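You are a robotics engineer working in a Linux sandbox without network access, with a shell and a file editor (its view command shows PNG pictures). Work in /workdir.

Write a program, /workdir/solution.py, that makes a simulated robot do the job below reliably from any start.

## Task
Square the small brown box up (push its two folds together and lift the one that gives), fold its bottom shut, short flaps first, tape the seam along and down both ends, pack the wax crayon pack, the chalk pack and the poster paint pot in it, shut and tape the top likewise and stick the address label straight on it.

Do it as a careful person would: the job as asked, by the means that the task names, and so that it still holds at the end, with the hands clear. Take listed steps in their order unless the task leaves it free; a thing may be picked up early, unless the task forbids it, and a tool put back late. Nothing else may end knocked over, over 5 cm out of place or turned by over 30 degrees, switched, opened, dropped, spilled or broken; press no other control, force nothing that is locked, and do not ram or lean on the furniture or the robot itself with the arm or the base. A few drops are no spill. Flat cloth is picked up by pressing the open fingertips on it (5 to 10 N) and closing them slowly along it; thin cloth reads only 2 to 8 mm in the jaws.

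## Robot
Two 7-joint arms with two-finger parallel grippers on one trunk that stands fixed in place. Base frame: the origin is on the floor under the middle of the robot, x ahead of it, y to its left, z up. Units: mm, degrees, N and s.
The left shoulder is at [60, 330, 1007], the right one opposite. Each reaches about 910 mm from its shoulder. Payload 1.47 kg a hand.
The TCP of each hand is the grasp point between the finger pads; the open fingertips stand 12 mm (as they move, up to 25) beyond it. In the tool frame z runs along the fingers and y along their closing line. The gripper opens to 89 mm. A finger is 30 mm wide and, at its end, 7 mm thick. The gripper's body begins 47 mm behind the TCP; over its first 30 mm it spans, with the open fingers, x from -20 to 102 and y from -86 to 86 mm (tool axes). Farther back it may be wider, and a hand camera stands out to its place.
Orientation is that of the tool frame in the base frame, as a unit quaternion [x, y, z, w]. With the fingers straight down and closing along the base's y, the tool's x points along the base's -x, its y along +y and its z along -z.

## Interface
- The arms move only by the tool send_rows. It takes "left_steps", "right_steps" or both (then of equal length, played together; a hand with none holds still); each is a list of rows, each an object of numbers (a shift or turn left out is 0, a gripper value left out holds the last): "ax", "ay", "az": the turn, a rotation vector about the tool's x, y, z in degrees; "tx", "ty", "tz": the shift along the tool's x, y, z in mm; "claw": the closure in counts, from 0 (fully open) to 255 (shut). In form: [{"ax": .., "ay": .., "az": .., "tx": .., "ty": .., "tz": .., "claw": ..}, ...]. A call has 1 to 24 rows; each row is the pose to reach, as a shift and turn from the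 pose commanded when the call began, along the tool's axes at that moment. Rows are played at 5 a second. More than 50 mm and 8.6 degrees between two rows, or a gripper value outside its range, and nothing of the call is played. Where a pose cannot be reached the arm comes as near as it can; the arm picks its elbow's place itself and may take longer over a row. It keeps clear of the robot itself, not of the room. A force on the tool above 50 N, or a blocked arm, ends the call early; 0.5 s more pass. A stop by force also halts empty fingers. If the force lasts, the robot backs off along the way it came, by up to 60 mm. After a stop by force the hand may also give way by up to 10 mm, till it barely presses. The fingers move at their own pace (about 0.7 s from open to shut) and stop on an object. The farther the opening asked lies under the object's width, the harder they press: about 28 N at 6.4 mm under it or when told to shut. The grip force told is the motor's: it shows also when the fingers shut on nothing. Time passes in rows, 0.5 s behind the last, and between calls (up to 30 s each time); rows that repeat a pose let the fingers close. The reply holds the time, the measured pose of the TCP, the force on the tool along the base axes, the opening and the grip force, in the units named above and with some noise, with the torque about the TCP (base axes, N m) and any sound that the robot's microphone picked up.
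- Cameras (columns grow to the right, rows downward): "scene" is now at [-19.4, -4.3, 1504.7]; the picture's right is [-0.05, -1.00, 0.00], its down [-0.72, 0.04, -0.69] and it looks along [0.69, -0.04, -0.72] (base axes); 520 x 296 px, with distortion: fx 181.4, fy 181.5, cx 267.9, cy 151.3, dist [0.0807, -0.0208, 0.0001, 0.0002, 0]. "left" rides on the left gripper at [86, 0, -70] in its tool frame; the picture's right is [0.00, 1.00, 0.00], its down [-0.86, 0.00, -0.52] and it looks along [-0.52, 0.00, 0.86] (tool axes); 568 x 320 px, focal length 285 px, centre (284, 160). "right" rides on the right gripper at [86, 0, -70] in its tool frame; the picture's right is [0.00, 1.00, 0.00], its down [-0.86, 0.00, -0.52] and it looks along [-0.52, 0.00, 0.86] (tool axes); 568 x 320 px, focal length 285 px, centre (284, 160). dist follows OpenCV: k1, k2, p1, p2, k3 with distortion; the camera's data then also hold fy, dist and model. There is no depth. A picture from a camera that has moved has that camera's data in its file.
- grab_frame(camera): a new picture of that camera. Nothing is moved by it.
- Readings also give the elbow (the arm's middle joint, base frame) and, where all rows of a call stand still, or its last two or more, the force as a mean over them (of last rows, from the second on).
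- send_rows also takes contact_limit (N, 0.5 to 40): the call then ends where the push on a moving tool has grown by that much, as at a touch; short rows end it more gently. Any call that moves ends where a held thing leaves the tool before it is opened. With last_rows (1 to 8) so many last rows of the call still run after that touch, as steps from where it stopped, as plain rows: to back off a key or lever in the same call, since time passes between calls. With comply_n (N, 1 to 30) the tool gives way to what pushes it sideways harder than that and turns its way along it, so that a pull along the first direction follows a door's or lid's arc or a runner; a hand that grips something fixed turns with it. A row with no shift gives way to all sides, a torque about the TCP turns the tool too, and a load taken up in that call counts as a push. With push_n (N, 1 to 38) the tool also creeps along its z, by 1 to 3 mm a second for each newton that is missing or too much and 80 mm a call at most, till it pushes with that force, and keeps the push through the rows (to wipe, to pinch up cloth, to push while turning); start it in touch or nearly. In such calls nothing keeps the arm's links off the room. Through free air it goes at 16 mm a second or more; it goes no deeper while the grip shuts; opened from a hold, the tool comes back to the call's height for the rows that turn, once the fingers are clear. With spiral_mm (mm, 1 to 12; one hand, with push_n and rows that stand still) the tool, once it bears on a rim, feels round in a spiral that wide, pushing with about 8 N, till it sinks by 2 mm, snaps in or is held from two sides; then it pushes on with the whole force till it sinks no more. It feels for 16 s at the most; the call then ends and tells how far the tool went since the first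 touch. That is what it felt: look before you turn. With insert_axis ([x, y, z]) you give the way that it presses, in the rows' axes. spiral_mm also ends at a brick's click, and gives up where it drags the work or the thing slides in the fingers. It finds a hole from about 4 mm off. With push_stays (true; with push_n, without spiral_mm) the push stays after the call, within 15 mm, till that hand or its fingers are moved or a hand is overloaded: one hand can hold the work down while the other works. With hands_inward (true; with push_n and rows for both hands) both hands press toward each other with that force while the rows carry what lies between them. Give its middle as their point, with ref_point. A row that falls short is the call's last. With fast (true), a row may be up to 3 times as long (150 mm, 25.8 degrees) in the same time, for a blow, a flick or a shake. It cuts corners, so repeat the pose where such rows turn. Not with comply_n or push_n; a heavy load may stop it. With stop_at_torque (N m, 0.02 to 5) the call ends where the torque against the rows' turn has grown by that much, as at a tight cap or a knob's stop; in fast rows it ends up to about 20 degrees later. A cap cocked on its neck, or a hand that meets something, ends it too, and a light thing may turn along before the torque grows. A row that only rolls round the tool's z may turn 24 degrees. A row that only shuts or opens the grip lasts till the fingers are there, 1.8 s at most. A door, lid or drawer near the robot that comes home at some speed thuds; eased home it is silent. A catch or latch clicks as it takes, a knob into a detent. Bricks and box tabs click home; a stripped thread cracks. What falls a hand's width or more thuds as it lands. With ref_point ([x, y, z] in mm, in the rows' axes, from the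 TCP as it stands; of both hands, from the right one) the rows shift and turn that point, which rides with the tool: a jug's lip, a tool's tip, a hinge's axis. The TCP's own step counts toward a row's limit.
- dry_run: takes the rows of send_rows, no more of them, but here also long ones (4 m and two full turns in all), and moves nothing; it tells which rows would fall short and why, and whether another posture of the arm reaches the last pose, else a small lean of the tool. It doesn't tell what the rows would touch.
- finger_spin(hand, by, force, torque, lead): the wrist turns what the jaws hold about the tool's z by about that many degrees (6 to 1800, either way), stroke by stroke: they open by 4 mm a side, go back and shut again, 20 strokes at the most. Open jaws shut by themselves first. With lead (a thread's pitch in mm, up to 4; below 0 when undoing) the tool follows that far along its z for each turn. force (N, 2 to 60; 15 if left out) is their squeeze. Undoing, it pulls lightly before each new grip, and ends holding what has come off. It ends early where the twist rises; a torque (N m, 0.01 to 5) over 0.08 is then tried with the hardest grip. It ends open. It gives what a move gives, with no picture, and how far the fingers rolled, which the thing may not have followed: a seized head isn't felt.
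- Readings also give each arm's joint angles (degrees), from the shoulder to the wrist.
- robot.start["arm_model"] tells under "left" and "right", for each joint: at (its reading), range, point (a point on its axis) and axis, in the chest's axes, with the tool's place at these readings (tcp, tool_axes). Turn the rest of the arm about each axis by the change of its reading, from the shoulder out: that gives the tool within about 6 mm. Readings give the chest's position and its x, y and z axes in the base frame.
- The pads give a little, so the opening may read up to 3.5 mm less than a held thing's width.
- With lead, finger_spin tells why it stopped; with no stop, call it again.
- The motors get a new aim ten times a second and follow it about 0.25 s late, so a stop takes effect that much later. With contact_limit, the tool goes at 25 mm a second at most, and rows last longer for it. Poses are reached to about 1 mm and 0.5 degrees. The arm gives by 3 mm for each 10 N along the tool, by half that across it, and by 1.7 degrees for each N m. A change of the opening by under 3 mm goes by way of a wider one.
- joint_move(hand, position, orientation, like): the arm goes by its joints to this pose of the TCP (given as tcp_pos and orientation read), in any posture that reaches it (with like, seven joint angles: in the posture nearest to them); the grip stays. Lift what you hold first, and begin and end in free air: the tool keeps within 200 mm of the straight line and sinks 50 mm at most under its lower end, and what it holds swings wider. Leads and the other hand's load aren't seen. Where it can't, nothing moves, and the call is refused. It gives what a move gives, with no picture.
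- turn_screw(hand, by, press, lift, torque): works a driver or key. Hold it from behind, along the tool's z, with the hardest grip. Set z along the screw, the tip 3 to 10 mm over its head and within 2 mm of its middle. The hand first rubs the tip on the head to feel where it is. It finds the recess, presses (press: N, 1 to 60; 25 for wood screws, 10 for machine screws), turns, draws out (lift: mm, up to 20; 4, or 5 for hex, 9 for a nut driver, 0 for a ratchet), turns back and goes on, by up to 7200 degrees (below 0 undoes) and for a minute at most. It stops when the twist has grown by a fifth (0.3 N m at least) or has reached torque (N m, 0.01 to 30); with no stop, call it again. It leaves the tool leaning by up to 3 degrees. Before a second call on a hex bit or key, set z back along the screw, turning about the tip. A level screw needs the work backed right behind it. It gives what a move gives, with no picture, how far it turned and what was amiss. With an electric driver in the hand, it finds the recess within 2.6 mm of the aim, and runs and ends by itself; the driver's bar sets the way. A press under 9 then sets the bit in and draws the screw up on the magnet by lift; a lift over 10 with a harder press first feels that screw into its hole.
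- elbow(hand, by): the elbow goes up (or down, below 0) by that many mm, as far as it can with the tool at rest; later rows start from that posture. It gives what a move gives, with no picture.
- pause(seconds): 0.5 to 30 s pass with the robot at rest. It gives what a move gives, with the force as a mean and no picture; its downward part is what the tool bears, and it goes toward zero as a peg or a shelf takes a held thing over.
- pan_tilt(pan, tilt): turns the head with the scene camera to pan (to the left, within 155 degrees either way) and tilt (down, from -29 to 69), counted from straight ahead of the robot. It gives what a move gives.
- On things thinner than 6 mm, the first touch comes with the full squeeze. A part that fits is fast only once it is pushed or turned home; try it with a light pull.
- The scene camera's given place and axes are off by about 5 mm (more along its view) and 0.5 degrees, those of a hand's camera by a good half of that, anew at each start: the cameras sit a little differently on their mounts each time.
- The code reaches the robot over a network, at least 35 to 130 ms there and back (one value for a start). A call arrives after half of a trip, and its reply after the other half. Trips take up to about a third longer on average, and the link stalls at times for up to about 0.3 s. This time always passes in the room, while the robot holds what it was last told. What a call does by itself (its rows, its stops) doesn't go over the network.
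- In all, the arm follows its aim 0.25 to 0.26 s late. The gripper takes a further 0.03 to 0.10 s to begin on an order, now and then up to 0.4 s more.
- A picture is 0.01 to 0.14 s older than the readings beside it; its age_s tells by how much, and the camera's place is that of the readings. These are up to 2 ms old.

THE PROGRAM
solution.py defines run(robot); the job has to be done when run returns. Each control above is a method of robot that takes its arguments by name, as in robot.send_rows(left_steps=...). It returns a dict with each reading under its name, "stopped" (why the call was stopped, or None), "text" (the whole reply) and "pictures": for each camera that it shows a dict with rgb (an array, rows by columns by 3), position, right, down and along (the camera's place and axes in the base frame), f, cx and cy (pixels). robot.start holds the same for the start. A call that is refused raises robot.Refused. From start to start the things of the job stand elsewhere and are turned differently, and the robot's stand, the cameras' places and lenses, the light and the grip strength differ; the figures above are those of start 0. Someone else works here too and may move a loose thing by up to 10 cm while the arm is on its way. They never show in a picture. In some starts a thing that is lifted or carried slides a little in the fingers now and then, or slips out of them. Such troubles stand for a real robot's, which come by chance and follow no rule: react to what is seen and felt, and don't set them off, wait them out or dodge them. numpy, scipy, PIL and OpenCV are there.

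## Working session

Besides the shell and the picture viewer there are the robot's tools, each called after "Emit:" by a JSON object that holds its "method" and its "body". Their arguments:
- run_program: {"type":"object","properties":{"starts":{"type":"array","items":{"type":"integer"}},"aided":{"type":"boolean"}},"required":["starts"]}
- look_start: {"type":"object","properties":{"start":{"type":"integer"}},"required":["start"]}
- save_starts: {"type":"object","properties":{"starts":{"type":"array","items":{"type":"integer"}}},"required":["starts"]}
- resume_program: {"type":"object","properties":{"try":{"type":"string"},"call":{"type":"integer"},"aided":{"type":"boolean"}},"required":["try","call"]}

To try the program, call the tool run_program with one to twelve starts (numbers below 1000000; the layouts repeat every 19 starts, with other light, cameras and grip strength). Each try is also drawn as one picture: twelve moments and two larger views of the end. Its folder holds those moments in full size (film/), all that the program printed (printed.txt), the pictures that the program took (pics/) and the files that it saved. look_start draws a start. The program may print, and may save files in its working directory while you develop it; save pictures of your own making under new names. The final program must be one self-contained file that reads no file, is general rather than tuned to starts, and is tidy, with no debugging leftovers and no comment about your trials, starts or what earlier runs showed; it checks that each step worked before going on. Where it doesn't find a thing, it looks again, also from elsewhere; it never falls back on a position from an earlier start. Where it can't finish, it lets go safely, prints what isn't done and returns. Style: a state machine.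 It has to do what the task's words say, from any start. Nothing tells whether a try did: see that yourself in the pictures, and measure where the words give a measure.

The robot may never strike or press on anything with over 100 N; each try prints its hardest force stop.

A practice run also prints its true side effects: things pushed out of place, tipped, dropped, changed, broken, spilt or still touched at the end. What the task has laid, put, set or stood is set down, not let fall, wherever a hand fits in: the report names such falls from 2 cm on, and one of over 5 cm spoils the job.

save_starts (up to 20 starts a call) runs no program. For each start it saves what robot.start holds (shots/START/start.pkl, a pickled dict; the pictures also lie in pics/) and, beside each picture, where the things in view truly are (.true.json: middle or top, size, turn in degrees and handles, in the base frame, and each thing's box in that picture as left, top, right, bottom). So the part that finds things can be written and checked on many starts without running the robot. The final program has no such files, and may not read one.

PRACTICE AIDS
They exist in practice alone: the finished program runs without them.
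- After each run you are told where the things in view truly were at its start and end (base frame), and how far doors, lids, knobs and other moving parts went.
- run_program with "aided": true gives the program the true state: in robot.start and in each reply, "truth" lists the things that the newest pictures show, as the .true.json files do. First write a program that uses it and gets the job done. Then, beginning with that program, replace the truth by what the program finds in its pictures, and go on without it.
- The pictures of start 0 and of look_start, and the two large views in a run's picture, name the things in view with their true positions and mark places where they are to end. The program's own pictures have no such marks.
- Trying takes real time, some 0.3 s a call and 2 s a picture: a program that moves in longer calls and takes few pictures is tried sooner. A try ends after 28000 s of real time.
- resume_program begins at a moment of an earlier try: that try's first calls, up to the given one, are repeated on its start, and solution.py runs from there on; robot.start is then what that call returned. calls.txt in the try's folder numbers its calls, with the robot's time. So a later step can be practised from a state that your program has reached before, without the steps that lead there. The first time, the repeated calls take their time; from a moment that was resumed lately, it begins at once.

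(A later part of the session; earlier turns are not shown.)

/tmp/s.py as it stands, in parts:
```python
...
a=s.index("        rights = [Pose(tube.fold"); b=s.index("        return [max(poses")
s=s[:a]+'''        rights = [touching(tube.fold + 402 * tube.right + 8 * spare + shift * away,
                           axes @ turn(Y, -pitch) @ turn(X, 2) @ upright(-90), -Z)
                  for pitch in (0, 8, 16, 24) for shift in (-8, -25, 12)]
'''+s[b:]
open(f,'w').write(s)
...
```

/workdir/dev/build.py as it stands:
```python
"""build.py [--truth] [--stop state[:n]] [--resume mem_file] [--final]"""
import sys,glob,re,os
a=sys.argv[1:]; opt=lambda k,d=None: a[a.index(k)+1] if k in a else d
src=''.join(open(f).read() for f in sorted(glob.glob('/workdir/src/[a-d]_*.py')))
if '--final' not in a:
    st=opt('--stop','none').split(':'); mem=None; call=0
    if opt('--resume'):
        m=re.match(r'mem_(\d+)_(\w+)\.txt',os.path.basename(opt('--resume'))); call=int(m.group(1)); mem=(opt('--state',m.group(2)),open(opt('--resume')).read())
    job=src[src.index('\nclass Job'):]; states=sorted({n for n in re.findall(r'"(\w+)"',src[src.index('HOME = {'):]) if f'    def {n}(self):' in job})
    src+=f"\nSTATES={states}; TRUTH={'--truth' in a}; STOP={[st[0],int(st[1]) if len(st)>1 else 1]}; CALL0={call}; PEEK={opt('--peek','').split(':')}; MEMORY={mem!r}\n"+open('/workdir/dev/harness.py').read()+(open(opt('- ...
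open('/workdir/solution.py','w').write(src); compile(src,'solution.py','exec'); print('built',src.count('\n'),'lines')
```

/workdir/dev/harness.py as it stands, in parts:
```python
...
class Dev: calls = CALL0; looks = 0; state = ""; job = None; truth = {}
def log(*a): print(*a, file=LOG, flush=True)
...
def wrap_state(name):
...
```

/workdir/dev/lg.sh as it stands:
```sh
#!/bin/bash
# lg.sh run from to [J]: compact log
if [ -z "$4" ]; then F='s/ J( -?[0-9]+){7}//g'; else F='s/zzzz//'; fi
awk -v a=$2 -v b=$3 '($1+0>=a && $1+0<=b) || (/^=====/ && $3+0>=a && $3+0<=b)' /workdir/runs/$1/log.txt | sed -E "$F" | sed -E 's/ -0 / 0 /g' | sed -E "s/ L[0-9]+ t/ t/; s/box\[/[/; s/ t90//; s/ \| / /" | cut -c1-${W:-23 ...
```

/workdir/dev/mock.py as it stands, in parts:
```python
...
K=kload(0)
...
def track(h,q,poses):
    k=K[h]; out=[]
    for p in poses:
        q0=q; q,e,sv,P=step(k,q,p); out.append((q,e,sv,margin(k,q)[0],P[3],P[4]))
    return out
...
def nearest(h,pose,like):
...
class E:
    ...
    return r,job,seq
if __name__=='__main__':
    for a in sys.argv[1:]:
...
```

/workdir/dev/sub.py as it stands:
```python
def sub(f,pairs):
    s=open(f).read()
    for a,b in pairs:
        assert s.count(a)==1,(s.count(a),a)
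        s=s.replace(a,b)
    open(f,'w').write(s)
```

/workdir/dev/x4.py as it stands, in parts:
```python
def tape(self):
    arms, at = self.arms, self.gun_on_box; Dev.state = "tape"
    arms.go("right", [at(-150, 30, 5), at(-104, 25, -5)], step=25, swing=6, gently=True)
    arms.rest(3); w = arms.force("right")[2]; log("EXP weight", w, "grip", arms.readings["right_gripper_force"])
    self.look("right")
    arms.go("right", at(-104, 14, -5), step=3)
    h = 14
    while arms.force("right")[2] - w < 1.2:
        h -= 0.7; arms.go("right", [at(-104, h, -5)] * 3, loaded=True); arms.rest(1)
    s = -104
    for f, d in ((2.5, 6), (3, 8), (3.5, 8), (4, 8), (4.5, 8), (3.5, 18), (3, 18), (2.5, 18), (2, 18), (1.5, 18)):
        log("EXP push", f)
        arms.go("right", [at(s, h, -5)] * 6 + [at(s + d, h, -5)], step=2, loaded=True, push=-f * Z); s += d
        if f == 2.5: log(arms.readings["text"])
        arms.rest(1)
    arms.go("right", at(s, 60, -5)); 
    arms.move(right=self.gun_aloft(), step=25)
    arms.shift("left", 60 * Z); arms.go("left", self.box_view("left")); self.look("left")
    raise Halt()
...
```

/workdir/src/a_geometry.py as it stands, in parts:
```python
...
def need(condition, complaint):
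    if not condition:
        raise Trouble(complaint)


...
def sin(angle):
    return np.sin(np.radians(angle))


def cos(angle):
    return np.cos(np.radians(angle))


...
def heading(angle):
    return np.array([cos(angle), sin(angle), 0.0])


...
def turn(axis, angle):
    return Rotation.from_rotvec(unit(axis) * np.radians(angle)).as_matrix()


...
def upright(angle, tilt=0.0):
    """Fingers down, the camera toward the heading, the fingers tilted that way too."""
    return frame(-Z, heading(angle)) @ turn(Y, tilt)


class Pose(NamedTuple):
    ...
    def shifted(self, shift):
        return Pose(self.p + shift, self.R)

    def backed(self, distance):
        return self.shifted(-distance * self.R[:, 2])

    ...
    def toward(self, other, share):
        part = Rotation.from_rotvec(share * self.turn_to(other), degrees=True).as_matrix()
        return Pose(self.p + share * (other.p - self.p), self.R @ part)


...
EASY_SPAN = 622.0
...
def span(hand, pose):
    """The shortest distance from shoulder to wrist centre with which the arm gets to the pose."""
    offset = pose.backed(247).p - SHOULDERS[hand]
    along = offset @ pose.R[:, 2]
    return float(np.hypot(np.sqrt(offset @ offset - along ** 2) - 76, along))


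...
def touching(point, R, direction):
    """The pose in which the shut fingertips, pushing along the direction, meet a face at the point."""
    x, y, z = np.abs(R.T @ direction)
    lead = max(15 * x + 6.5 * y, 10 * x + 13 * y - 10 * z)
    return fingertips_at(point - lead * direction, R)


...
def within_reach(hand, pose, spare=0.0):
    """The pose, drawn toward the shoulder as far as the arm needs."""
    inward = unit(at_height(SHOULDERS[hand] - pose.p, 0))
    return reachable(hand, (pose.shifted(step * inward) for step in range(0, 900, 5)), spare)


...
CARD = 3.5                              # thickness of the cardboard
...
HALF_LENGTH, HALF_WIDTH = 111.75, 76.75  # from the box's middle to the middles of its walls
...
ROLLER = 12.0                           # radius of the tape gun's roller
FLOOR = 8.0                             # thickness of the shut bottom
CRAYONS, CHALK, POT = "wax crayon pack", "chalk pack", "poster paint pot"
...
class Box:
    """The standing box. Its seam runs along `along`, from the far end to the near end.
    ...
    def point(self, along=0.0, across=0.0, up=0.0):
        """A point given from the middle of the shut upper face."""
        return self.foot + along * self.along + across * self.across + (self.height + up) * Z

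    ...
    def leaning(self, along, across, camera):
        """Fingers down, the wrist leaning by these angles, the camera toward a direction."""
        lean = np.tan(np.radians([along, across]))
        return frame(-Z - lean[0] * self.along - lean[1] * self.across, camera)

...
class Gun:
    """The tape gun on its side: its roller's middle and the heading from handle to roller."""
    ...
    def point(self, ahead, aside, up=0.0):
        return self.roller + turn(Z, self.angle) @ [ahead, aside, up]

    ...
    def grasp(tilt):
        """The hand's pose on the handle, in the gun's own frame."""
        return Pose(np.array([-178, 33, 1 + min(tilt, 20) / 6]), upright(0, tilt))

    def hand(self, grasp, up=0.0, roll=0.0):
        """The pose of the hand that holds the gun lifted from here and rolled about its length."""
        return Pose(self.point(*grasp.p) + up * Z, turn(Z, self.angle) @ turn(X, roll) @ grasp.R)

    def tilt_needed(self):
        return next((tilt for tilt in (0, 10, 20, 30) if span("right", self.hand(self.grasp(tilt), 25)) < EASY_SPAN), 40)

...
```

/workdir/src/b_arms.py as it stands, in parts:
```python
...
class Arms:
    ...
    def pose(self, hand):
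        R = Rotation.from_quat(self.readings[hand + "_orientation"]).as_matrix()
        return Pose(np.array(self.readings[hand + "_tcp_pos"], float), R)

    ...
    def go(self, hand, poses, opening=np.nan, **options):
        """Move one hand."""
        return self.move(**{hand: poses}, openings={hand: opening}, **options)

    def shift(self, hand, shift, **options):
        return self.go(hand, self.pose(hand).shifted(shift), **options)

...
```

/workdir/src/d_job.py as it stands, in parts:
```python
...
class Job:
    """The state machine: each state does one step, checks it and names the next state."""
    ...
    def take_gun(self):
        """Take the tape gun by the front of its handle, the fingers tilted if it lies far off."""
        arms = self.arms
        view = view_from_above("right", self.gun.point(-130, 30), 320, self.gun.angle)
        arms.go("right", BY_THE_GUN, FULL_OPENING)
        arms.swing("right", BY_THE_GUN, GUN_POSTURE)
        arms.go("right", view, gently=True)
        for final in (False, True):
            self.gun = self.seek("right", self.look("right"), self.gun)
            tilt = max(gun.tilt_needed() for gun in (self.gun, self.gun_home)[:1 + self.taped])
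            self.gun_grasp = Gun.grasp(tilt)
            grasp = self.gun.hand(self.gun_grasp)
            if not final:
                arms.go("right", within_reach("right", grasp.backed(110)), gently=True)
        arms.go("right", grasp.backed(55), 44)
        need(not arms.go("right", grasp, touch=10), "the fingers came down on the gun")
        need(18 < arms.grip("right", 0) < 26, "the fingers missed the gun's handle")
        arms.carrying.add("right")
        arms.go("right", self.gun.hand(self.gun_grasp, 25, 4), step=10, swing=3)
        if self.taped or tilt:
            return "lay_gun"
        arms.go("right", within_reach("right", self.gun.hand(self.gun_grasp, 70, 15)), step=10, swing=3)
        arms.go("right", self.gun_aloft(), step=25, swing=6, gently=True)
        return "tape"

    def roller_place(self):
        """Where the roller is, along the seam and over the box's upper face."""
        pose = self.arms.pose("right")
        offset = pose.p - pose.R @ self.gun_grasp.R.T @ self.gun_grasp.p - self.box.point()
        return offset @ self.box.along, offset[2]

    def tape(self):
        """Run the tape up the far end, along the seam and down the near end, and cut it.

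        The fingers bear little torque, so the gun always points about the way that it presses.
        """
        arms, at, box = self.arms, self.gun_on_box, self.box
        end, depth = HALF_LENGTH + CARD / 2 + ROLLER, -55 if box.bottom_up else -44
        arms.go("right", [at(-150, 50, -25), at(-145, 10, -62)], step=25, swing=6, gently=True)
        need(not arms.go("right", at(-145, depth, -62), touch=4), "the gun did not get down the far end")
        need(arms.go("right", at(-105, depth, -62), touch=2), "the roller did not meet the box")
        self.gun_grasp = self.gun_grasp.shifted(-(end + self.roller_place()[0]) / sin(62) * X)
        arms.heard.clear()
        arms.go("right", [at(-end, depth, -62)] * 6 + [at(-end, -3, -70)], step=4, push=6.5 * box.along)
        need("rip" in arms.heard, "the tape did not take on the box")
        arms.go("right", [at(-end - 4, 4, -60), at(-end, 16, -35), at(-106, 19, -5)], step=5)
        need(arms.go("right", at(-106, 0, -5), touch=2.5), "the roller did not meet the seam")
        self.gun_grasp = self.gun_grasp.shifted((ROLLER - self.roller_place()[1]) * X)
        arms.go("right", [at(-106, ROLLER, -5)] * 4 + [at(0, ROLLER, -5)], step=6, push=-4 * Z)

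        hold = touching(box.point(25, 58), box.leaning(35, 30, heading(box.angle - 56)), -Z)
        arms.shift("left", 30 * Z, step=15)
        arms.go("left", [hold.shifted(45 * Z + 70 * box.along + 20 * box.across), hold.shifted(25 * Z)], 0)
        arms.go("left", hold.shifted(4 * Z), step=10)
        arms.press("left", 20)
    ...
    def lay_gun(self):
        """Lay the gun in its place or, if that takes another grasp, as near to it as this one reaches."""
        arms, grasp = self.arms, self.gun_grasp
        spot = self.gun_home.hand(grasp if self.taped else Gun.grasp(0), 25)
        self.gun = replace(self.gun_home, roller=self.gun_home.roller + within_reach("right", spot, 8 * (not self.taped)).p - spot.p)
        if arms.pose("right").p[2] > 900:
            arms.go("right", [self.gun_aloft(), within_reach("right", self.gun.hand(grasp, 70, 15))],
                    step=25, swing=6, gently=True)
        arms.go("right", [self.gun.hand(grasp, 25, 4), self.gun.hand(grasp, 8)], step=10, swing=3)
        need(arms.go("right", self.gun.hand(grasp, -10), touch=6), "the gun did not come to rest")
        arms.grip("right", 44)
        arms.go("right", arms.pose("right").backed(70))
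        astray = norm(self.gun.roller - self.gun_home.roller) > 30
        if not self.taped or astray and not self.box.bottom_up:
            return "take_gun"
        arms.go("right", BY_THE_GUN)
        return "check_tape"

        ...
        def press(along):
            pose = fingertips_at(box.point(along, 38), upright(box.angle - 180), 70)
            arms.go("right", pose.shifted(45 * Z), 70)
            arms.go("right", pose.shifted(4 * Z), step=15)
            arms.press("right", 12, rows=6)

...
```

View /workdir/m.png

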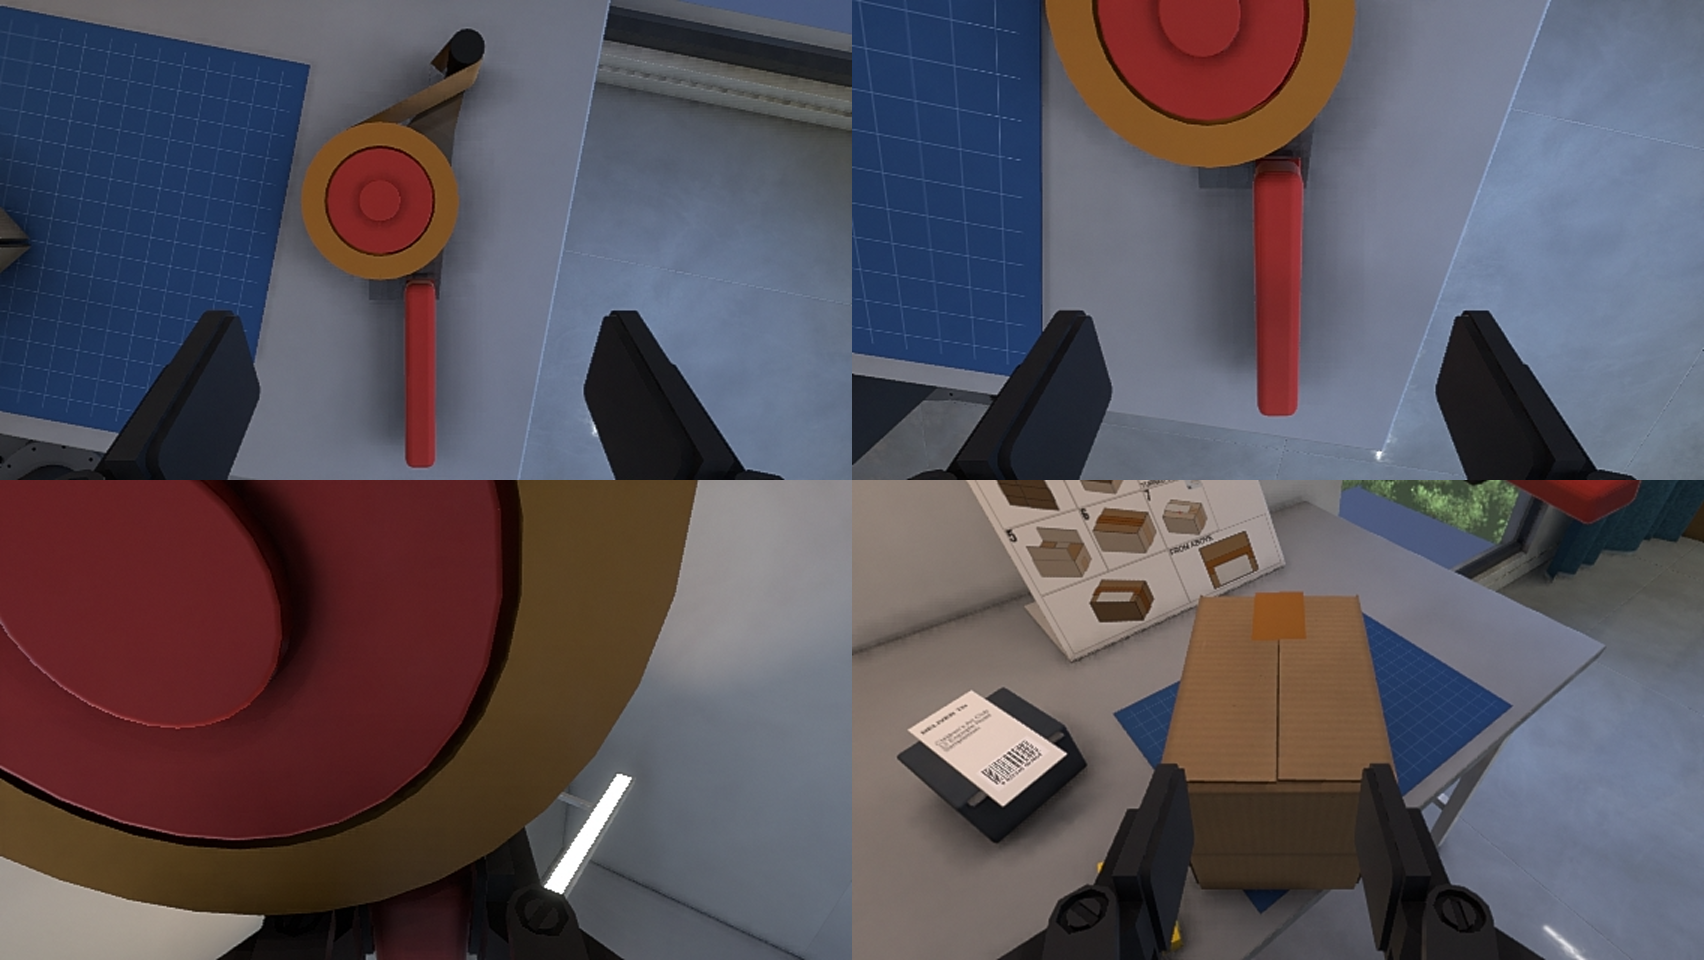

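```bash
cd /workdir; grep -n "=====" runs/057_start20/log.txt | head -12; dev/lg.sh 057_start20 115 150 J | grep "|r " | cut -c1-100 | awk 'NR%2==0'; dev/py - <<'E'
import sys; sys.path.insert(0,'/workdir/dev')
from mock import *
for i in range(19):
    e=E(i); g=e.first['tape gun']; print(i,g.point(-178,33),round(g.angle),g.tilt_needed(),'mat',e.first[M.MAT].foot)
E
```

```text
1:===== survey 0
28:===== straighten 19
29:===== square_up 19
51:===== stand_up 38
68:===== fold_short_flaps 54
87:===== fold_long_flaps 70
107:===== take_gun 88
120:===== lay_gun 98
125:===== take_gun 102
116 t284 |r 786 -386 1016 F 0 0 -4 w22 J -22 42 1 82 99 75 70 |(l F -2 1 19) [569 -313 858] y-39 rw=
118 t288 |r 773 -376 1017 F 2 -2 -4 w22 J -21 39 0 87 101 76 67 |(l F -3 4 19) [568 -312 859] y-39 r
120 t291 |r 770 -375 1018 F 4 -3 -4 w22 J -21 38 0 88 101 76 66 |(l F -4 4 19) [568 -312 859] y-39 r
122 t294 |r 768 -374 1024 F 4 -3 -5 w22 J -21 37 0 89 101 76 66 |(l F -4 5 20) [568 -312 859] y-39 r
124 t297 |r 768 -374 1040 F 4 -2 -5 w22 J -21 36 0 89 101 75 68 |(l F -4 4 19) [568 -312 859] y-39 r
126 t300 |r 767 -374 1056 F 3 -3 -4 w22 J -21 34 0 88 100 75 69 |(l F -4 5 19) [567 -312 859] y-39
128 t304 |r 768 -374 1072 F 4 -3 -4 w22 J -21 33 0 88 100 75 71 |(l F -5 4 19) [567 -312 859] y-39
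130 t307 |r 765 -371 1082 F 3 -3 -2 w22 J -21 32 0 88 100 74 73 |(l F -2 3 19) [568 -313 858] y-39
132 t312 |r 732 -344 1095 F -1 0 -1 w22 J -20 24 1 99 101 73 61 |(l F -1 1 19) [568 -313 858] y-39
134 t317 |r 707 -323 1094 F 0 0 -2 w22 J -19 18 1 106 102 73 59 |(l F -2 1 19) [568 -313 858] y-39
0 [ 675. -565.  759.] 6 0 mat [ 678. -263.  730.]
1 [ 672. -691.  759.] 11 10 mat [ 678. -368.  730.]
2 [ 736. -589.  759.] 7 10 mat [ 678. -259.  730.]
3 [ 704. -588.  759.] 10 0 mat [ 678. -264.  730.]
4 [ 672. -634.  759.] 0 0 mat [ 678. -340.  730.]
5 [ 727. -587.  759.] 21 10 mat [ 678. -259.  730.]
6 [ 739. -591.  759.] 12 10 mat [ 678. -312.  730.]
7 [ 752. -577.  759.] 20 20 mat [ 727. -266.  730.]
8 [ 734. -577.  759.] 12 10 mat [ 678. -272.  730.]
9 [ 759. -692.  759.] 21 40 mat [ 678. -368.  730.]
10 [ 676. -574.  759.] 10 0 mat [ 678. -260.  730.]
11 [ 677. -643.  759.] 6 0 mat [ 678. -361.  730.]
12 [ 675. -500.  759.] 11 0 mat [ 678. -216.  730.]
13 [ 700. -558.  759.] 9 0 mat [ 727. -277.  730.]
14 [ 658. -625.  759.] 1 0 mat [ 678. -335.  730.]
15 [ 710. -471.  759.] 14 0 mat [ 678. -188.  730.]
16 [ 676. -574.  759.] 10 0 mat [ 678. -260.  730.]
17 [ 663. -688.  759.] 10 10 mat [ 678. -399.  730.]
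18 [ 666. -601.  759.] 10 0 mat [ 678. -298.  730.]
```

```bash
cd /workdir; cat > dev/k1.py <<'E'
import sys; sys.path.insert(0,'/workdir/dev')
from mock import *
Z=M.Z
def run(tau,flip,gx,angle,foot,bot,far=-62,near=90):
    job=M.Job(None,None); job.box=M.Box(np.array([*foot,732.]),angle,bot)
    R=M.upright(0,tau)@(M.turn(Z,180) if flip else np.eye(3)); job.gun_grasp=M.Pose(np.array([gx,33,3.]),R); at=job.gun_on_box
    way=[at(-150,50,-25),at(-145,10,far),at(-145,-50,far),at(-125,-50,far),at(-125,0,far),at(-106,12,-5),at(0,12,-5),at(107,12,40),at(125,-9,near),at(125,-58,near),at(130,-58,30),at(152,-58,30),at(165,40,30)]
    P=[a.toward(b,s) for a,b in zip(way,way[1:]) for s in np.linspace(0,1,9)[1:]]
    q=nearest('right',way[0],(-20,24,1,99,101,73,61-180*flip)); out=track('right',q,P)
    Q=np.array([o[0] for o in out]); sp=[M.span('right',p) for p in P]
    print(tau,flip,angle,foot,'BOT' if bot else 'TOP','err %.0f sv %.0f span %.0f-%.0f'%(max(o[1] for o in out),min(o[2] for o in out),min(sp),max(sp)),Q.min(0),Q.max(0))
if __name__=='__main__':
  print(K['right'].rng.T)
  for tau,flip,gx in ((-15,0,-182),(-25,1,-191),(-32,1,-196)):
    for angle,foot in ((57,(625,-255)),(49,(625,-255)),(57,(652,-249)),(52,(625,-190))):
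        for bot in (1,0): run(tau,flip,gx,angle,foot,bot)
E
dev/py dev/k1.py
```

```text
[[-175. -116. -175.   -3. -175.  -95. -175.]
 [ 175.  118.  175.  181.  175.  178.  175.]]
-15 0 57 (625, -255) BOT err 4 sv 4 span 170-650 [-23. -28. -11.  23. 105.  68. -82.] [  0.  88.   5. 167. 118.  94. 128.]
-15 0 57 (625, -255) TOP err 20 sv 2 span 200-665 [ -24.   50. -105.   18.  106.   70.  -46.] [103. 100.   5. 168. 174. 145. 134.]
-15 0 49 (625, -255) BOT err 1 sv 62 span 185-612 [-26. -32.   4.  57. 111.  66. -86.] [-13.  68.  30. 166. 134.  89. 114.]
-15 0 49 (625, -255) TOP err 1 sv 47 span 204-628 [-27. -18.   4.  48. 112.  68. -99.] [ -8.  79.  24. 163. 134.  93. 110.]
-15 0 57 (652, -249) BOT err 309 sv 0 span 197-673 [-21.  62. -74.  -2.  86.  64. -22.] [  1. 113.  13.  45. 174. 132. 142.]
-15 0 57 (652, -249) TOP err 30 sv 4 span 224-688 [ -21.   49. -101.   16.  106.   70.  -44.] [ 99.  97.   4. 163. 174. 142. 136.]
-15 0 52 (625, -190) BOT err 0 sv 67 span 209-607 [-21. -29.   6.  60. 112.  63. -88.] [ -7.  66.  34. 162. 140.  86. 111.]
-15 0 52 (625, -190) TOP err 1 sv 54 span 222-622 [-22. -15.   6.  51. 113.  65. -99.] [  0.  77.  29. 160. 141.  90. 107.]
-25 1 57 (625, -255) BOT err 85 sv 29 span 199-634 [ -28.    6. -107.   43.  110.   62. -174.] [112. 100.  13. 172. 173. 156. -65.]
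-25 1 57 (625, -255) TOP err 276 sv 0 span 220-650 [ -25.   60.  -15.   -2.  -80.   59. -174.] [  3. 116. 171.  64. 133. 137. -50.]
-25 1 49 (625, -255) BOT err 70 sv 0 span 203-600 [ -91.  -97.    8.   64.  120.   61. -173.] [-23.  65. 105. 169. 174. 139. -76.]
-25 1 49 (625, -255) TOP err 101 sv 16 span 218-616 [ -28.   18.  -93.   55.  118.   64. -174.] [123.  98.  12. 167. 172. 143. -80.]
-25 1 57 (652, -249) BOT err 76 sv 0 span 225-658 [ -22.   57. -104.    5.  113.   57. -173.] [105.  99.   9. 166. 174. 153. -44.]
-25 1 57 (652, -249) TOP err 260 sv 0 span 247-673 [ -22.   67.  -59.    4.  -71.   59. -174.] [  2. 117. 170.  51. 174. 134. -50.]
-25 1 52 (625, -190) BOT err 69 sv 3 span 222-596 [ -23.    3. -109.   65.  122.   59. -174.] [129.  96.  16. 165. 172. 130. -79.]
-25 1 52 (625, -190) TOP err 98 sv 21 span 234-612 [ -23.   19.  -93.   58.  121.   62. -173.] [129.  97.  15. 162. 173. 136. -83.]
-32 1 57 (625, -255) BOT err 86 sv 0 span 223-625 [ -29.   12. -102.   50.  109.   59. -174.] [103. 100.  15. 167. 174. 164. -73.]
-32 1 57 (625, -255) TOP err 113 sv 27 span 238-642 [ -29.   27.  -83.   35.  109.   61. -173.] [106. 104.  14. 165. 174. 165. -75.]
-32 1 49 (625, -255) BOT err 76 sv 0 span 222-594 [ -28.    9. -104.   67.  120.   59. -173.] [115.  98.  14. 166. 173. 148. -83.]
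-32 1 49 (625, -255) TOP err 107 sv 59 span 234-611 [ -29.   26.  -85.   59.  117.   63. -173.] [117. 100.  13. 164. 173. 151. -87.]
-32 1 57 (652, -249) BOT err 85 sv 0 span 249-650 [ -22.   16.  -98.   23.  117.   54. -174.] [ 99.  99.  12. 161. 173. 160. -61.]
-32 1 57 (652, -249) TOP err 113 sv 2 span 264-666 [ -23.   53.  -83.    5.  121.   54. -171.] [102. 105.  12. 159. 174. 161. -55.]
-32 1 52 (625, -190) BOT err 70 sv 0 span 239-591 [ -23.   10. -103.   68.  124.   57. -174.] [121.  97.  17. 162. 174. 140. -87.]
-32 1 52 (625, -190) TOP err 105 sv 56 span 249-608 [ -24.   25.  -84.   61.  123.   61. -173.] [124.  99.  16. 160. 172. 144. -90.]
```

```bash
cd /workdir; cat > dev/k2.py <<'E'
import sys; sys.path.insert(0,'/workdir/dev')
from mock import *
Z=M.Z
def run(tau,gx,angle,foot,bot,far,near):
    job=M.Job(None,None); job.box=M.Box(np.array([*foot,732.]),angle,bot)
    job.gun_grasp=M.Pose(np.array([gx,33,3.]),M.upright(0,tau)); at=job.gun_on_box
    far=next((f for f in range(far,0,1) if M.span('right',at(-135,-42,f))<630),0)
    way=[at(-150,50,-25),at(-135,10,far),at(-135,-42,far),at(-125,-42,far),at(-125,0,far),at(-106,12,-5),at(0,12,-5),at(107,12,40),at(125,-9,near),at(125,-50,near),at(130,-50,30),at(152,-50,30),at(165,40,30)]
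    P=[a.toward(b,s) for a,b in zip(way,way[1:]) for s in np.linspace(0,1,9)[1:]]
    q=nearest('right',way[0],(-20,24,1,99,101,73,61)); out=track('right',q,P)
    Q=np.array([o[0] for o in out]); sp=[M.span('right',p) for p in P]
    return 'far%d e%.0f sv%.0f sp%.0f J4 %.0f J5 %.0f'%(far,max(o[1] for o in out),min(o[2] for o in out),min(sp),Q[:,3].max(),Q[:,4].max())
for tau,gx in ((0,-178),(-15,-182)):
  for foot in ((625,-255),(625,-190),(652,-235)):
    for angle in (44,48,52,56):
        print(tau,foot,angle,' | '.join(run(tau,gx,angle,foot,bot,-65,85) for bot in (1,0)))
E
dev/py dev/k2.py; grep -n "=====" runs/057_start26/log.txt | head -12; ls runs/057_start26/mem*
```

```text
0 (625, -255) 44 far-65 e1 sv7 sp209 J4 166 J5 173 | far-65 e1 sv43 sp212 J4 165 J5 166
0 (625, -255) 48 far-59 e1 sv42 sp184 J4 170 J5 164 | far-52 e1 sv43 sp193 J4 167 J5 157
0 (625, -255) 52 far-46 e1 sv41 sp162 J4 173 J5 154 | far-42 e1 sv42 sp178 J4 169 J5 146
0 (625, -255) 56 far-35 e1 sv42 sp143 J4 176 J5 141 | far-33 e1 sv43 sp165 J4 170 J5 135
0 (625, -190) 44 far-65 e3 sv1 sp254 J4 157 J5 174 | far-65 e1 sv5 sp254 J4 157 J5 174
0 (625, -190) 48 far-65 e1 sv0 sp232 J4 162 J5 174 | far-65 e1 sv47 sp234 J4 161 J5 170
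0 (625, -190) 52 far-61 e1 sv42 sp208 J4 166 J5 168 | far-53 e1 sv44 sp215 J4 164 J5 161
0 (625, -190) 56 far-47 e1 sv42 sp185 J4 169 J5 158 | far-43 e1 sv42 sp197 J4 166 J5 152
0 (652, -235) 44 far-63 e1 sv43 sp242 J4 160 J5 171 | far-55 e1 sv44 sp245 J4 158 J5 167
0 (652, -235) 48 far-48 e1 sv43 sp218 J4 163 J5 163 | far-44 e1 sv43 sp226 J4 161 J5 158
0 (652, -235) 52 far-37 e1 sv41 sp195 J4 166 J5 153 | far-34 e1 sv44 sp210 J4 163 J5 149
0 (652, -235) 56 far-28 e1 sv22 sp176 J4 169 J5 143 | far-26 e1 sv34 sp196 J4 165 J5 138
-15 (625, -255) 44 far-65 e0 sv70 sp203 J4 164 J5 143 | far-65 e1 sv73 sp215 J4 162 J5 144
-15 (625, -255) 48 far-65 e1 sv68 sp187 J4 166 J5 135 | far-65 e1 sv60 sp205 J4 163 J5 136
-15 (625, -255) 52 far-65 e1 sv56 sp176 J4 167 J5 128 | far-61 e1 sv45 sp200 J4 163 J5 127
-15 (625, -255) 56 far-57 e1 sv44 sp170 J4 167 J5 120 | far-46 e1 sv44 sp197 J4 162 J5 118
-15 (625, -190) 44 far-65 e0 sv78 sp243 J4 157 J5 155 | far-65 e0 sv77 sp247 J4 157 J5 156
-15 (625, -190) 48 far-65 e0 sv75 sp225 J4 160 J5 147 | far-65 e0 sv75 sp234 J4 159 J5 148
-15 (625, -190) 52 far-65 e1 sv71 sp207 J4 162 J5 140 | far-65 e1 sv61 sp222 J4 160 J5 140
-15 (625, -190) 56 far-65 e1 sv57 sp193 J4 164 J5 132 | far-61 e1 sv46 sp215 J4 161 J5 132
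-15 (652, -235) 44 far-65 e0 sv73 sp236 J4 157 J5 145 | far-65 e1 sv63 sp248 J4 155 J5 146
-15 (652, -235) 48 far-65 e1 sv59 sp220 J4 159 J5 138 | far-61 e1 sv47 sp238 J4 157 J5 138
-15 (652, -235) 52 far-57 e1 sv45 sp208 J4 161 J5 130 | far-46 e1 sv46 sp230 J4 157 J5 130
-15 (652, -235) 56 far-41 e1 sv44 sp200 J4 161 J5 123 | far-34 e1 sv45 sp224 J4 157 J5 122
1:===== survey 0
31:===== straighten 21
41:===== square_up 29
63:===== stand_up 48
80:===== fold_short_flaps 64
99:===== fold_long_flaps 80
120:===== take_gun 99
133:===== lay_gun 109
138:===== take_gun 113
runs/057_start26/mem_000_survey.txt
runs/057_start26/mem_021_straighten.txt
runs/057_start26/mem_029_square_up.txt
runs/057_start26/mem_048_stand_up.txt
runs/057_start26/mem_064_fold_short_flaps.txt
runs/057_start26/mem_080_fold_long_flaps.txt
runs/057_start26/mem_099_take_gun.txt
runs/057_start26/mem_109_lay_gun.txt
runs/057_start26/mem_113_take_gun.txt
```

```bash
cd /workdir; cat dev/sub.py; cat dev/harness.py | head -120; dev/py - <<'E'
import sys; sys.path.insert(0,'/workdir/dev')
from sub import sub
sub('src/a_geometry.py',[
("""        return Pose(np.array([-178, 33, 1 + min(tilt, 20) / 6]), upright(0, tilt))""",
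"""        return Pose(np.array([-178 + min(tilt, 0) / 2, 33, 1 + min(abs(tilt), 16) / 4.5]), upright(0, tilt))"""),
("""        return next((tilt for tilt in (0, 10, 20, 30) if span("right", self.hand(self.grasp(tilt), 25)) < EASY_SPAN), 40)""",
"""        tilts = (WORKING_TILT, 0, 10, 20, 30)
        return next((tilt for tilt in tilts if span("right", self.hand(self.grasp(tilt)).backed(45)) < EASY_SPAN + 4), 40)"""),
("""FLOOR = 8.0 ""","""WORKING_TILT = -15                      # of the fingers on the gun's handle; aslant they bear more torque
FLOOR = 8.0 """)])
sub('src/d_job.py',[
("""        arms.go("right", grasp.backed(55), 44)
        need(not arms.go("right", grasp, touch=10)""","""        arms.go("right", grasp.backed(45), 44)
        need(not arms.go("right", grasp, touch=10)"""),
("        if self.taped or tilt:\n","        if self.taped or tilt != WORKING_TILT:\n"),
("""        spot = self.gun_home.hand(grasp if self.taped else Gun.grasp(0), 25)
""","""        spot = self.gun_home.hand(grasp if self.taped else Gun.grasp(WORKING_TILT)).backed(45)
"""),
("""within_reach("right", spot, 8 * (not self.taped)).p""","""within_reach("right", spot, 4).p"""),
("""        arms.go("right", arms.pose("right").backed(70))
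        astray""","""        arms.go("right", [arms.pose("right").backed(45), within_reach("right", arms.pose("right").backed(90))])
        astray"""),
])
E
cat > dev/x5.py <<'E'

def tape(self):
    arms, at, box = self.arms, self.gun_on_box, self.box; Dev.state = "tape"
    end, depth = HALF_LENGTH + CARD / 2 + ROLLER, -55 if box.bottom_up else -42
    lean = next(f for f in range(-62, 0) if span("right", at(-137, depth, f)) < 630)
    log("EXP lean", lean, "grip", arms.readings["right_gripper_force"])
    arms.go("right", [at(-150, 50, -25), at(-137, 10, lean)], step=25, swing=6, gently=True)
    need(not arms.go("right", at(-137, depth, lean), touch=4), "the gun did not get down the far end")
    need(arms.go("right", at(-105, depth, lean), touch=2, step=2), "the roller did not meet the box")
    self.gun_grasp = self.gun_grasp.shifted((end + self.roller_place()[0]) / sin(-lean) * X)
    for d in (0, 1.5, 3):
        arms.go("right", [at(-end + d, depth, lean)] * 4, loaded=True)
    log("EXP roll")
    for h in (*np.linspace(depth, -3, 8)[1:],):
        arms.go("right", [at(-end + 3, h, lean)] * 4, step=3, loaded=True)
    arms.go("right", [at(-end - 4, 2, lean), at(-end, 16, -35), at(-106, 19, -5)], step=5, loaded=True)
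    need(arms.go("right", at(-106, 0, -5), touch=2.5, step=2), "the roller did not meet the seam")
    self.gun_grasp = self.gun_grasp.shifted((ROLLER - self.roller_place()[1]) * X)
    log("EXP top")
    arms.go("right", [at(-106, ROLLER, -5)] * 4 + [at(0, ROLLER, -5)], step=6, push=-7 * Z)
    hold = touching(box.point(25, 58), box.leaning(35, 30, heading(box.angle - 56)), -Z)
    arms.shift("left", 30 * Z, step=15)
    arms.go("left", [hold.shifted(45 * Z + 70 * box.along + 20 * box.across), hold.shifted(25 * Z)], 0)
    arms.go("left", hold.shifted(4 * Z), step=10)
    arms.press("left", 20)
    arms.go("right", [at(40, ROLLER, 10), at(70, ROLLER, 20), at(107, ROLLER, 30)], step=6, push=-7 * Z)
    log("EXP near")
    arms.go("right", [at(end - 6, 18, 50), at(end + 6, 8, 75), at(end + 7, -8, 85)], step=5)
    need(arms.go("right", at(end - 12, -8, 85), touch=2, step=2), "the roller did not meet the near end")
    end = self.roller_place()[0]
    for d in (0, 1, 2):
        arms.go("right", [at(end - d, -8, 85)] * 4, loaded=True)
    for h in (*np.linspace(-8, -56, 7)[1:],):
        arms.go("right", [at(end - 2, h, 85)] * 4, step=3, loaded=True)
    log("EXP cut")
    arms.go("right", at(end + 1, -56, 85))
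    for tilt in (55, 48, 44, 40, 36, 32, 28):
        blade = 26.1 * cos(tilt) - 11.3 * sin(tilt)
        arms.go("right", at(end + max(0, blade - 12), -56, tilt), step=8, swing=3, loaded=True)
        if "snap" in arms.heard:
            break
    arms.go("right", at(152, -56, tilt), step=6, loaded=True)
    arms.go("right", [at(165, 40, 30), at(0, 80, 10)], step=20)
    arms.shift("left", 50 * Z + 10 * box.across, step=15)
    self.taped = True
    return "lay_gun"
Job.tape = tape
wrap_state("tape")
E
dev/py dev/build.py --resume runs/057_start26/mem_113_take_gun.txt --extra dev/x5.py --stop turn_over && echo BUILT
```

```text
def sub(f,pairs):
    s=open(f).read()
    for a,b in pairs:
        assert s.count(a)==1,(s.count(a),a)
        s=s.replace(a,b)
    open(f,'w').write(s)


# ================================================================ DEV HARNESS
import pickle, sys, traceback, time
from numpy import array
np.set_printoptions(precision=1, suppress=True, linewidth=200)
LOG = open("log.txt", "w")
class Dev: calls = CALL0; looks = 0; state = ""; job = None; truth = {}
def log(*a): print(*a, file=LOG, flush=True)
def ints(v): return " ".join("%.0f" % a for a in v)
def where():
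    f = sys._getframe()
    while f and not (f.f_code.co_name == Dev.state and "self" in f.f_locals): f = f.f_back
    return f.f_lineno if f else 0
def brief(T):
    o = []
    t = T.get("small brown box")
    if t: o.append(f"box[{ints(t['centre'])}] y{t['yaw']:.0f} t{t['tilt']}")
    for n, t in sorted(T.items()):
        if "now" in t and ("flap" in n and abs(t["now"]) > (0.5 if Dev.state == "turn_over" else 2.5) and not (Dev.state in ("take_gun", "tape", "lay_gun", "check_tape", "turn_over") and abs(t["now"] - 90) < 1.5) or n.endswith("right wall")): o.append("".join(w[0] for w in n.split()[3:5]) + "=%.0f" % t["now"])
    return " ".join(o)
def things_of(r):
    t = r.get("truth") or []
    if isinstance(t, dict): t = t.get("things", t)
    return {a["name"]: a for a in t}
_call = Arms.call
def call(self, control, **kw):
    try: r = _call(self, control, **kw)
    except Trouble as e: log("REFUSED", e); raise
    Dev.calls += 1
    if control == "grab_frame": return r
    hs = [h for h in HANDS if h + "_steps" in kw or kw.get("hand") == h]
    extra = [l[:200] for l in r["text"].split("\n") if "heard" in l or "out of reach" in l]
    if r["stopped"]: extra.append("TOUCH" if "as much as" in r["stopped"] else "STOP " + r["stopped"][:120])
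    log(Dev.calls, "L%d" % where(), "t%.0f" % r["clock"], *[f"|{h[0]} {ints(self.pose(h).p)} F {ints(self.force(h))} w{self.opening(h):.0f} J {ints(r[h + '_joint angles'])}" for h in hs],
        *[f"|({h[0]} F {ints(self.force(h))})" for h in HANDS if h not in hs and norm(self.force(h)) > 2.5], "|", brief(things_of(r)), *extra)
    if Dev.state == "tape" and Dev.job.gun_grasp: log("      roller s%.1f h%.1f" % Dev.job.roller_place(), "F %.1f %.1f" % (self.force("right") @ Dev.job.box.along, self.force("right")[2]))
    if PEEK[0] == Dev.state and Dev.calls >= int(PEEK[2]):
        for h in PEEK[1].split(","):
            cv2.imwrite("p%03d_%s.png" % (Dev.calls, h), _call(self, "grab_frame", camera=h)["pictures"][h]["rgb"][:, :, ::-1]); Dev.calls += 1
    return r
Arms.call = call
def picture(arms, hand):
    r = arms.call("grab_frame", camera=hand); p = r["pictures"][hand]; T = things_of(r)
    name = "v%03d_%s_%s" % (Dev.calls, Dev.state, hand[0])
    cv2.imwrite(name + ".png", p["rgb"][:, :, ::-1])
    pickle.dump(dict(cam={k: v for k, v in p.items() if k != "rgb"}, hand=hand, truth=T, line=where(), memory=memory(Dev.job),
                     readings={k: v for k, v in arms.readings.items() if k.startswith(HANDS)}), open(name + ".pkl", "wb"))
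    log(Dev.calls, "LOOK", name, brief(T)); Dev.truth = {**Dev.truth, **T}
    return p
Arms.picture = keep = picture
def memory(job):
    with np.printoptions(precision=4, floatmode="maxprec", threshold=10**6):
        return repr(dict(job={k: v for k, v in job.__dict__.items() if k not in ("arms", "eyes")}, mounts=job.eyes.mounts, carrying=job.arms.carrying))
def error(fit):
    T = Dev.truth; pre = "small brown box"
    t = T.get({"box": pre, "tape gun": "red tape gun"}.get(fit.name, fit.name))
    if t is None: return ""
    c = np.array(t["centre"])
    if isinstance(fit, (Tube, Box)):
        th = ([T[pre + n]["now"] for n in (" right wall", " left wall") if pre + n in T] + [fit.opened if isinstance(fit, Tube) else 90])[0]
    if isinstance(fit, Tube): d = [*(fit.fold - c + 112 * heading(t["yaw"]))[:2], wrap(fit.angle - t["yaw"] - 90), fit.opened - th]
    elif isinstance(fit, Box):
        s = 1 if fit.bottom_up else -1; a = t["yaw"] + 90; e = fit.foot - c - s * HALF_WIDTH * heading(a + s * (th - 90))
        d = [e @ fit.along, e @ fit.across, wrap(fit.angle - a), fit.shear - s * (th - 90)]
    elif isinstance(fit, Gun): d = [*(fit.roller - c - turn(Z, t["yaw"]) @ [143.5, -50, 0])[:2], wrap(fit.angle - t["yaw"])]
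    else: d = [*(fit.foot - c)[:2], 0 if fit.name == POT else wrap(fit.angle - t["yaw"] - 90, 180)]
    return "err " + " ".join("%.1f" % v for v in d) + (" BIG" if np.abs(d).max() > 4 else "")
_best = Eyes.best_fit
def best_fit(self, views, guess, extent):
    t0 = time.process_time(); s, fit = _best(self, views, guess, extent)
    more = "shear %.1f flaps %s" % (fit.shear, ints(fit.flaps.values())) if isinstance(fit, Box) else "opened %.0f" % fit.opened if isinstance(fit, Tube) else ""
    log(Dev.calls, "SEE", fit.name, "sup %.2f" % s, ints(fit.middle), "a%.1f" % fit.angle, more, error(fit), "cpu %.1f" % (time.process_time() - t0))
    return s, fit
Eyes.best_fit = best_fit
class Halt(Exception): pass
def wrap_state(name):
    method = getattr(Job, name)
    def wrapped(self):
        if name == STOP[0]:
            STOP[1] -= 1
            if STOP[1] <= 0: raise Halt()
        Dev.state = name; log("=====", name, Dev.calls)
        open("mem_%03d_%s.txt" % (Dev.calls, name), "w").write(memory(self))
        try: return method(self)
        except Trouble as e:
            log("!!!!! TROUBLE", Dev.calls, [f.lineno for f in traceback.extract_tb(sys.exc_info()[2]) if f.name == name], e); print("@%d" % Dev.calls, end=" ")
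            if name not in RECOVERY:
                for h in HANDS: keep(self.arms, h)
            raise
    setattr(Job, name, wrapped)
for name in STATES: wrap_state(name)
def run(robot):
    job = Dev.job = Job(Arms(robot), Eyes())
    if MEMORY:
        m = eval(MEMORY[1]); job.__dict__.update(m["job"]); job.eyes.mounts[:] = m["mounts"]; job.arms.carrying = m["carrying"]; job.state = MEMORY[0]
    try: job.run(); print("END", job.state, Dev.calls)
    except Halt: print("HALT", job.state, Dev.calls)
    except Exception as e:
        tb = traceback.extract_tb(sys.exc_info()[2]); log(traceback.format_exc())
        print("CRASH", Dev.state, "call", Dev.calls, [f.lineno for f in tb if f.name == Dev.state], repr(e)[:200])
        for h in HANDS: keep(job.arms, h)
built 1621 lines
BUILT
```

Emit:
{"method": "resume_program", "body": {"try": "057_start26", "call": 113, "aided": true}}

```text
start 26: the program ran to its end; ended at 458 s after 89 calls; force stops 0; side effects: none; picture: runs/061_start26/film.png
truly, at the start (base frame, mm): small brown box middle [664.0, -192.0, 734.0], turned -80.0 degrees; wax crayon pack middle [692.0, 10.0, 741.0], turned -84.0 degrees; small brown box inside top [620.0, -199.0, 810.0], turned -80.0 degrees; chalk pack middle [654.0, 100.0, 748.0], turned 76.0 degrees; poster paint pot middle [763.0, 204.0, 758.0], turned 111.0 degrees; address label middle [875.0, 45.0, 805.0], turned -94.0 degrees; small brown box left bottom flap middle [575.0, -172.0, 740.0], turned to 0.0 degrees (shut 90.0, open 0.0); small brown box front bottom flap middle [577.0, -207.0, 734.0], turned to 0.0 degrees (shut 90.0, open 0.0); small brown box left wall middle [658.0, -157.0, 740.0], turned to 2.0 degrees (shut 90.0, open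 0.0); small brown box back bottom flap middle [603.0, -355.0, 743.0], turned to 0.0 degrees (shut 90.0, open 0.0)
truly, at the end (base frame, mm): small brown box middle [595.0, -283.0, 858.0], turned -33.0 degrees; wax crayon pack middle [692.0, 10.0, 741.0], turned -84.0 degrees; small brown box inside top [637.0, -219.0, 903.0], turned -33.0 degrees; chalk pack middle [654.0, 100.0, 748.0], turned 76.0 degrees; poster paint pot middle [763.0, 204.0, 758.0], turned 111.0 degrees; address label middle [875.0, 45.0, 805.0], turned -94.0 degrees; small brown box front bottom flap middle [609.0, -262.0, 937.0], turned to 42.5 degrees (shut 90.0, open 0.0); small brown box back bottom flap middle [657.0, -177.0, 932.0], turned to 52.7 degrees (shut 90.0, open 0.0); small brown box right bottom flap middle [696.0, -258.0, 906.0], turned to 88.4 degrees (shut 90.0, open 0.0); small brown box left bottom flap middle [573.0, -176.0, 906.0], turned to 88.7 degrees (shut 90.0, open 0.0); small brown box right wall middle [729.0, -278.0, 858.0], turned to 92.1 degrees (shut 90.0, open 0.0); small brown box left wall middle [541.0, -157.0, 858.0], turned to 92.1 degrees (shut 90.0, open 0.0); small brown box back wall middle [674.0, -151.0, 858.0], turned to 87.9 degrees (shut 90.0, open 0.0); small brown box front top flap middle [596.0, -283.0, 770.0], turned to 1.2 degrees (shut 90.0, open 0.0); small brown box right top flap middle [729.0, -278.0, 774.0], turned to -0.0 degrees (shut 90.0, open 0.0); small brown box left top flap middle [541.0, -157.0, 774.0], turned to -0.0 degrees (shut 90.0, open 0.0)
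truly, parts that move: small brown box left bottom flap turns from 90 (shut) to 0 (open) degrees: 0 at the start, 0 to 98.2 on the way, 88.7 at the end; small brown box front bottom flap turns from 90 (shut) to 0 (open) degrees: 0 at the start, 0 to 90.3 on the way, 42.5 at the end; small brown box left wall turns from 90 (shut) to 0 (open) degrees: 2 at the start, 2 to 132.8 on the way, 92.1 at the end; small brown box back bottom flap turns from 90 (shut) to 0 (open) degrees: 0 at the start, -1.9 to 90.3 on the way, 52.7 at the end; small brown box back wall turns from 90 (shut) to 0 (open) degrees: 178 at the start, 47.2 to 178 on the way, 87.9 at the end; small brown box back top flap turns from 90 (shut) to 0 (open) degrees: 0 at the start, -1.1 to 6.4 on the way, 1.3 at the end; small brown box front top flap turns from 90 (shut) to 0 (open) degrees: 0 at the start, -1.7 to 1.8 on the way, 1.2 at the end; small brown box left top flap turns from 90 (shut) to 0 (open) degrees: 0 at the start, 0 to 0 on the way, -0 at the end
HALT turn_over 202
```

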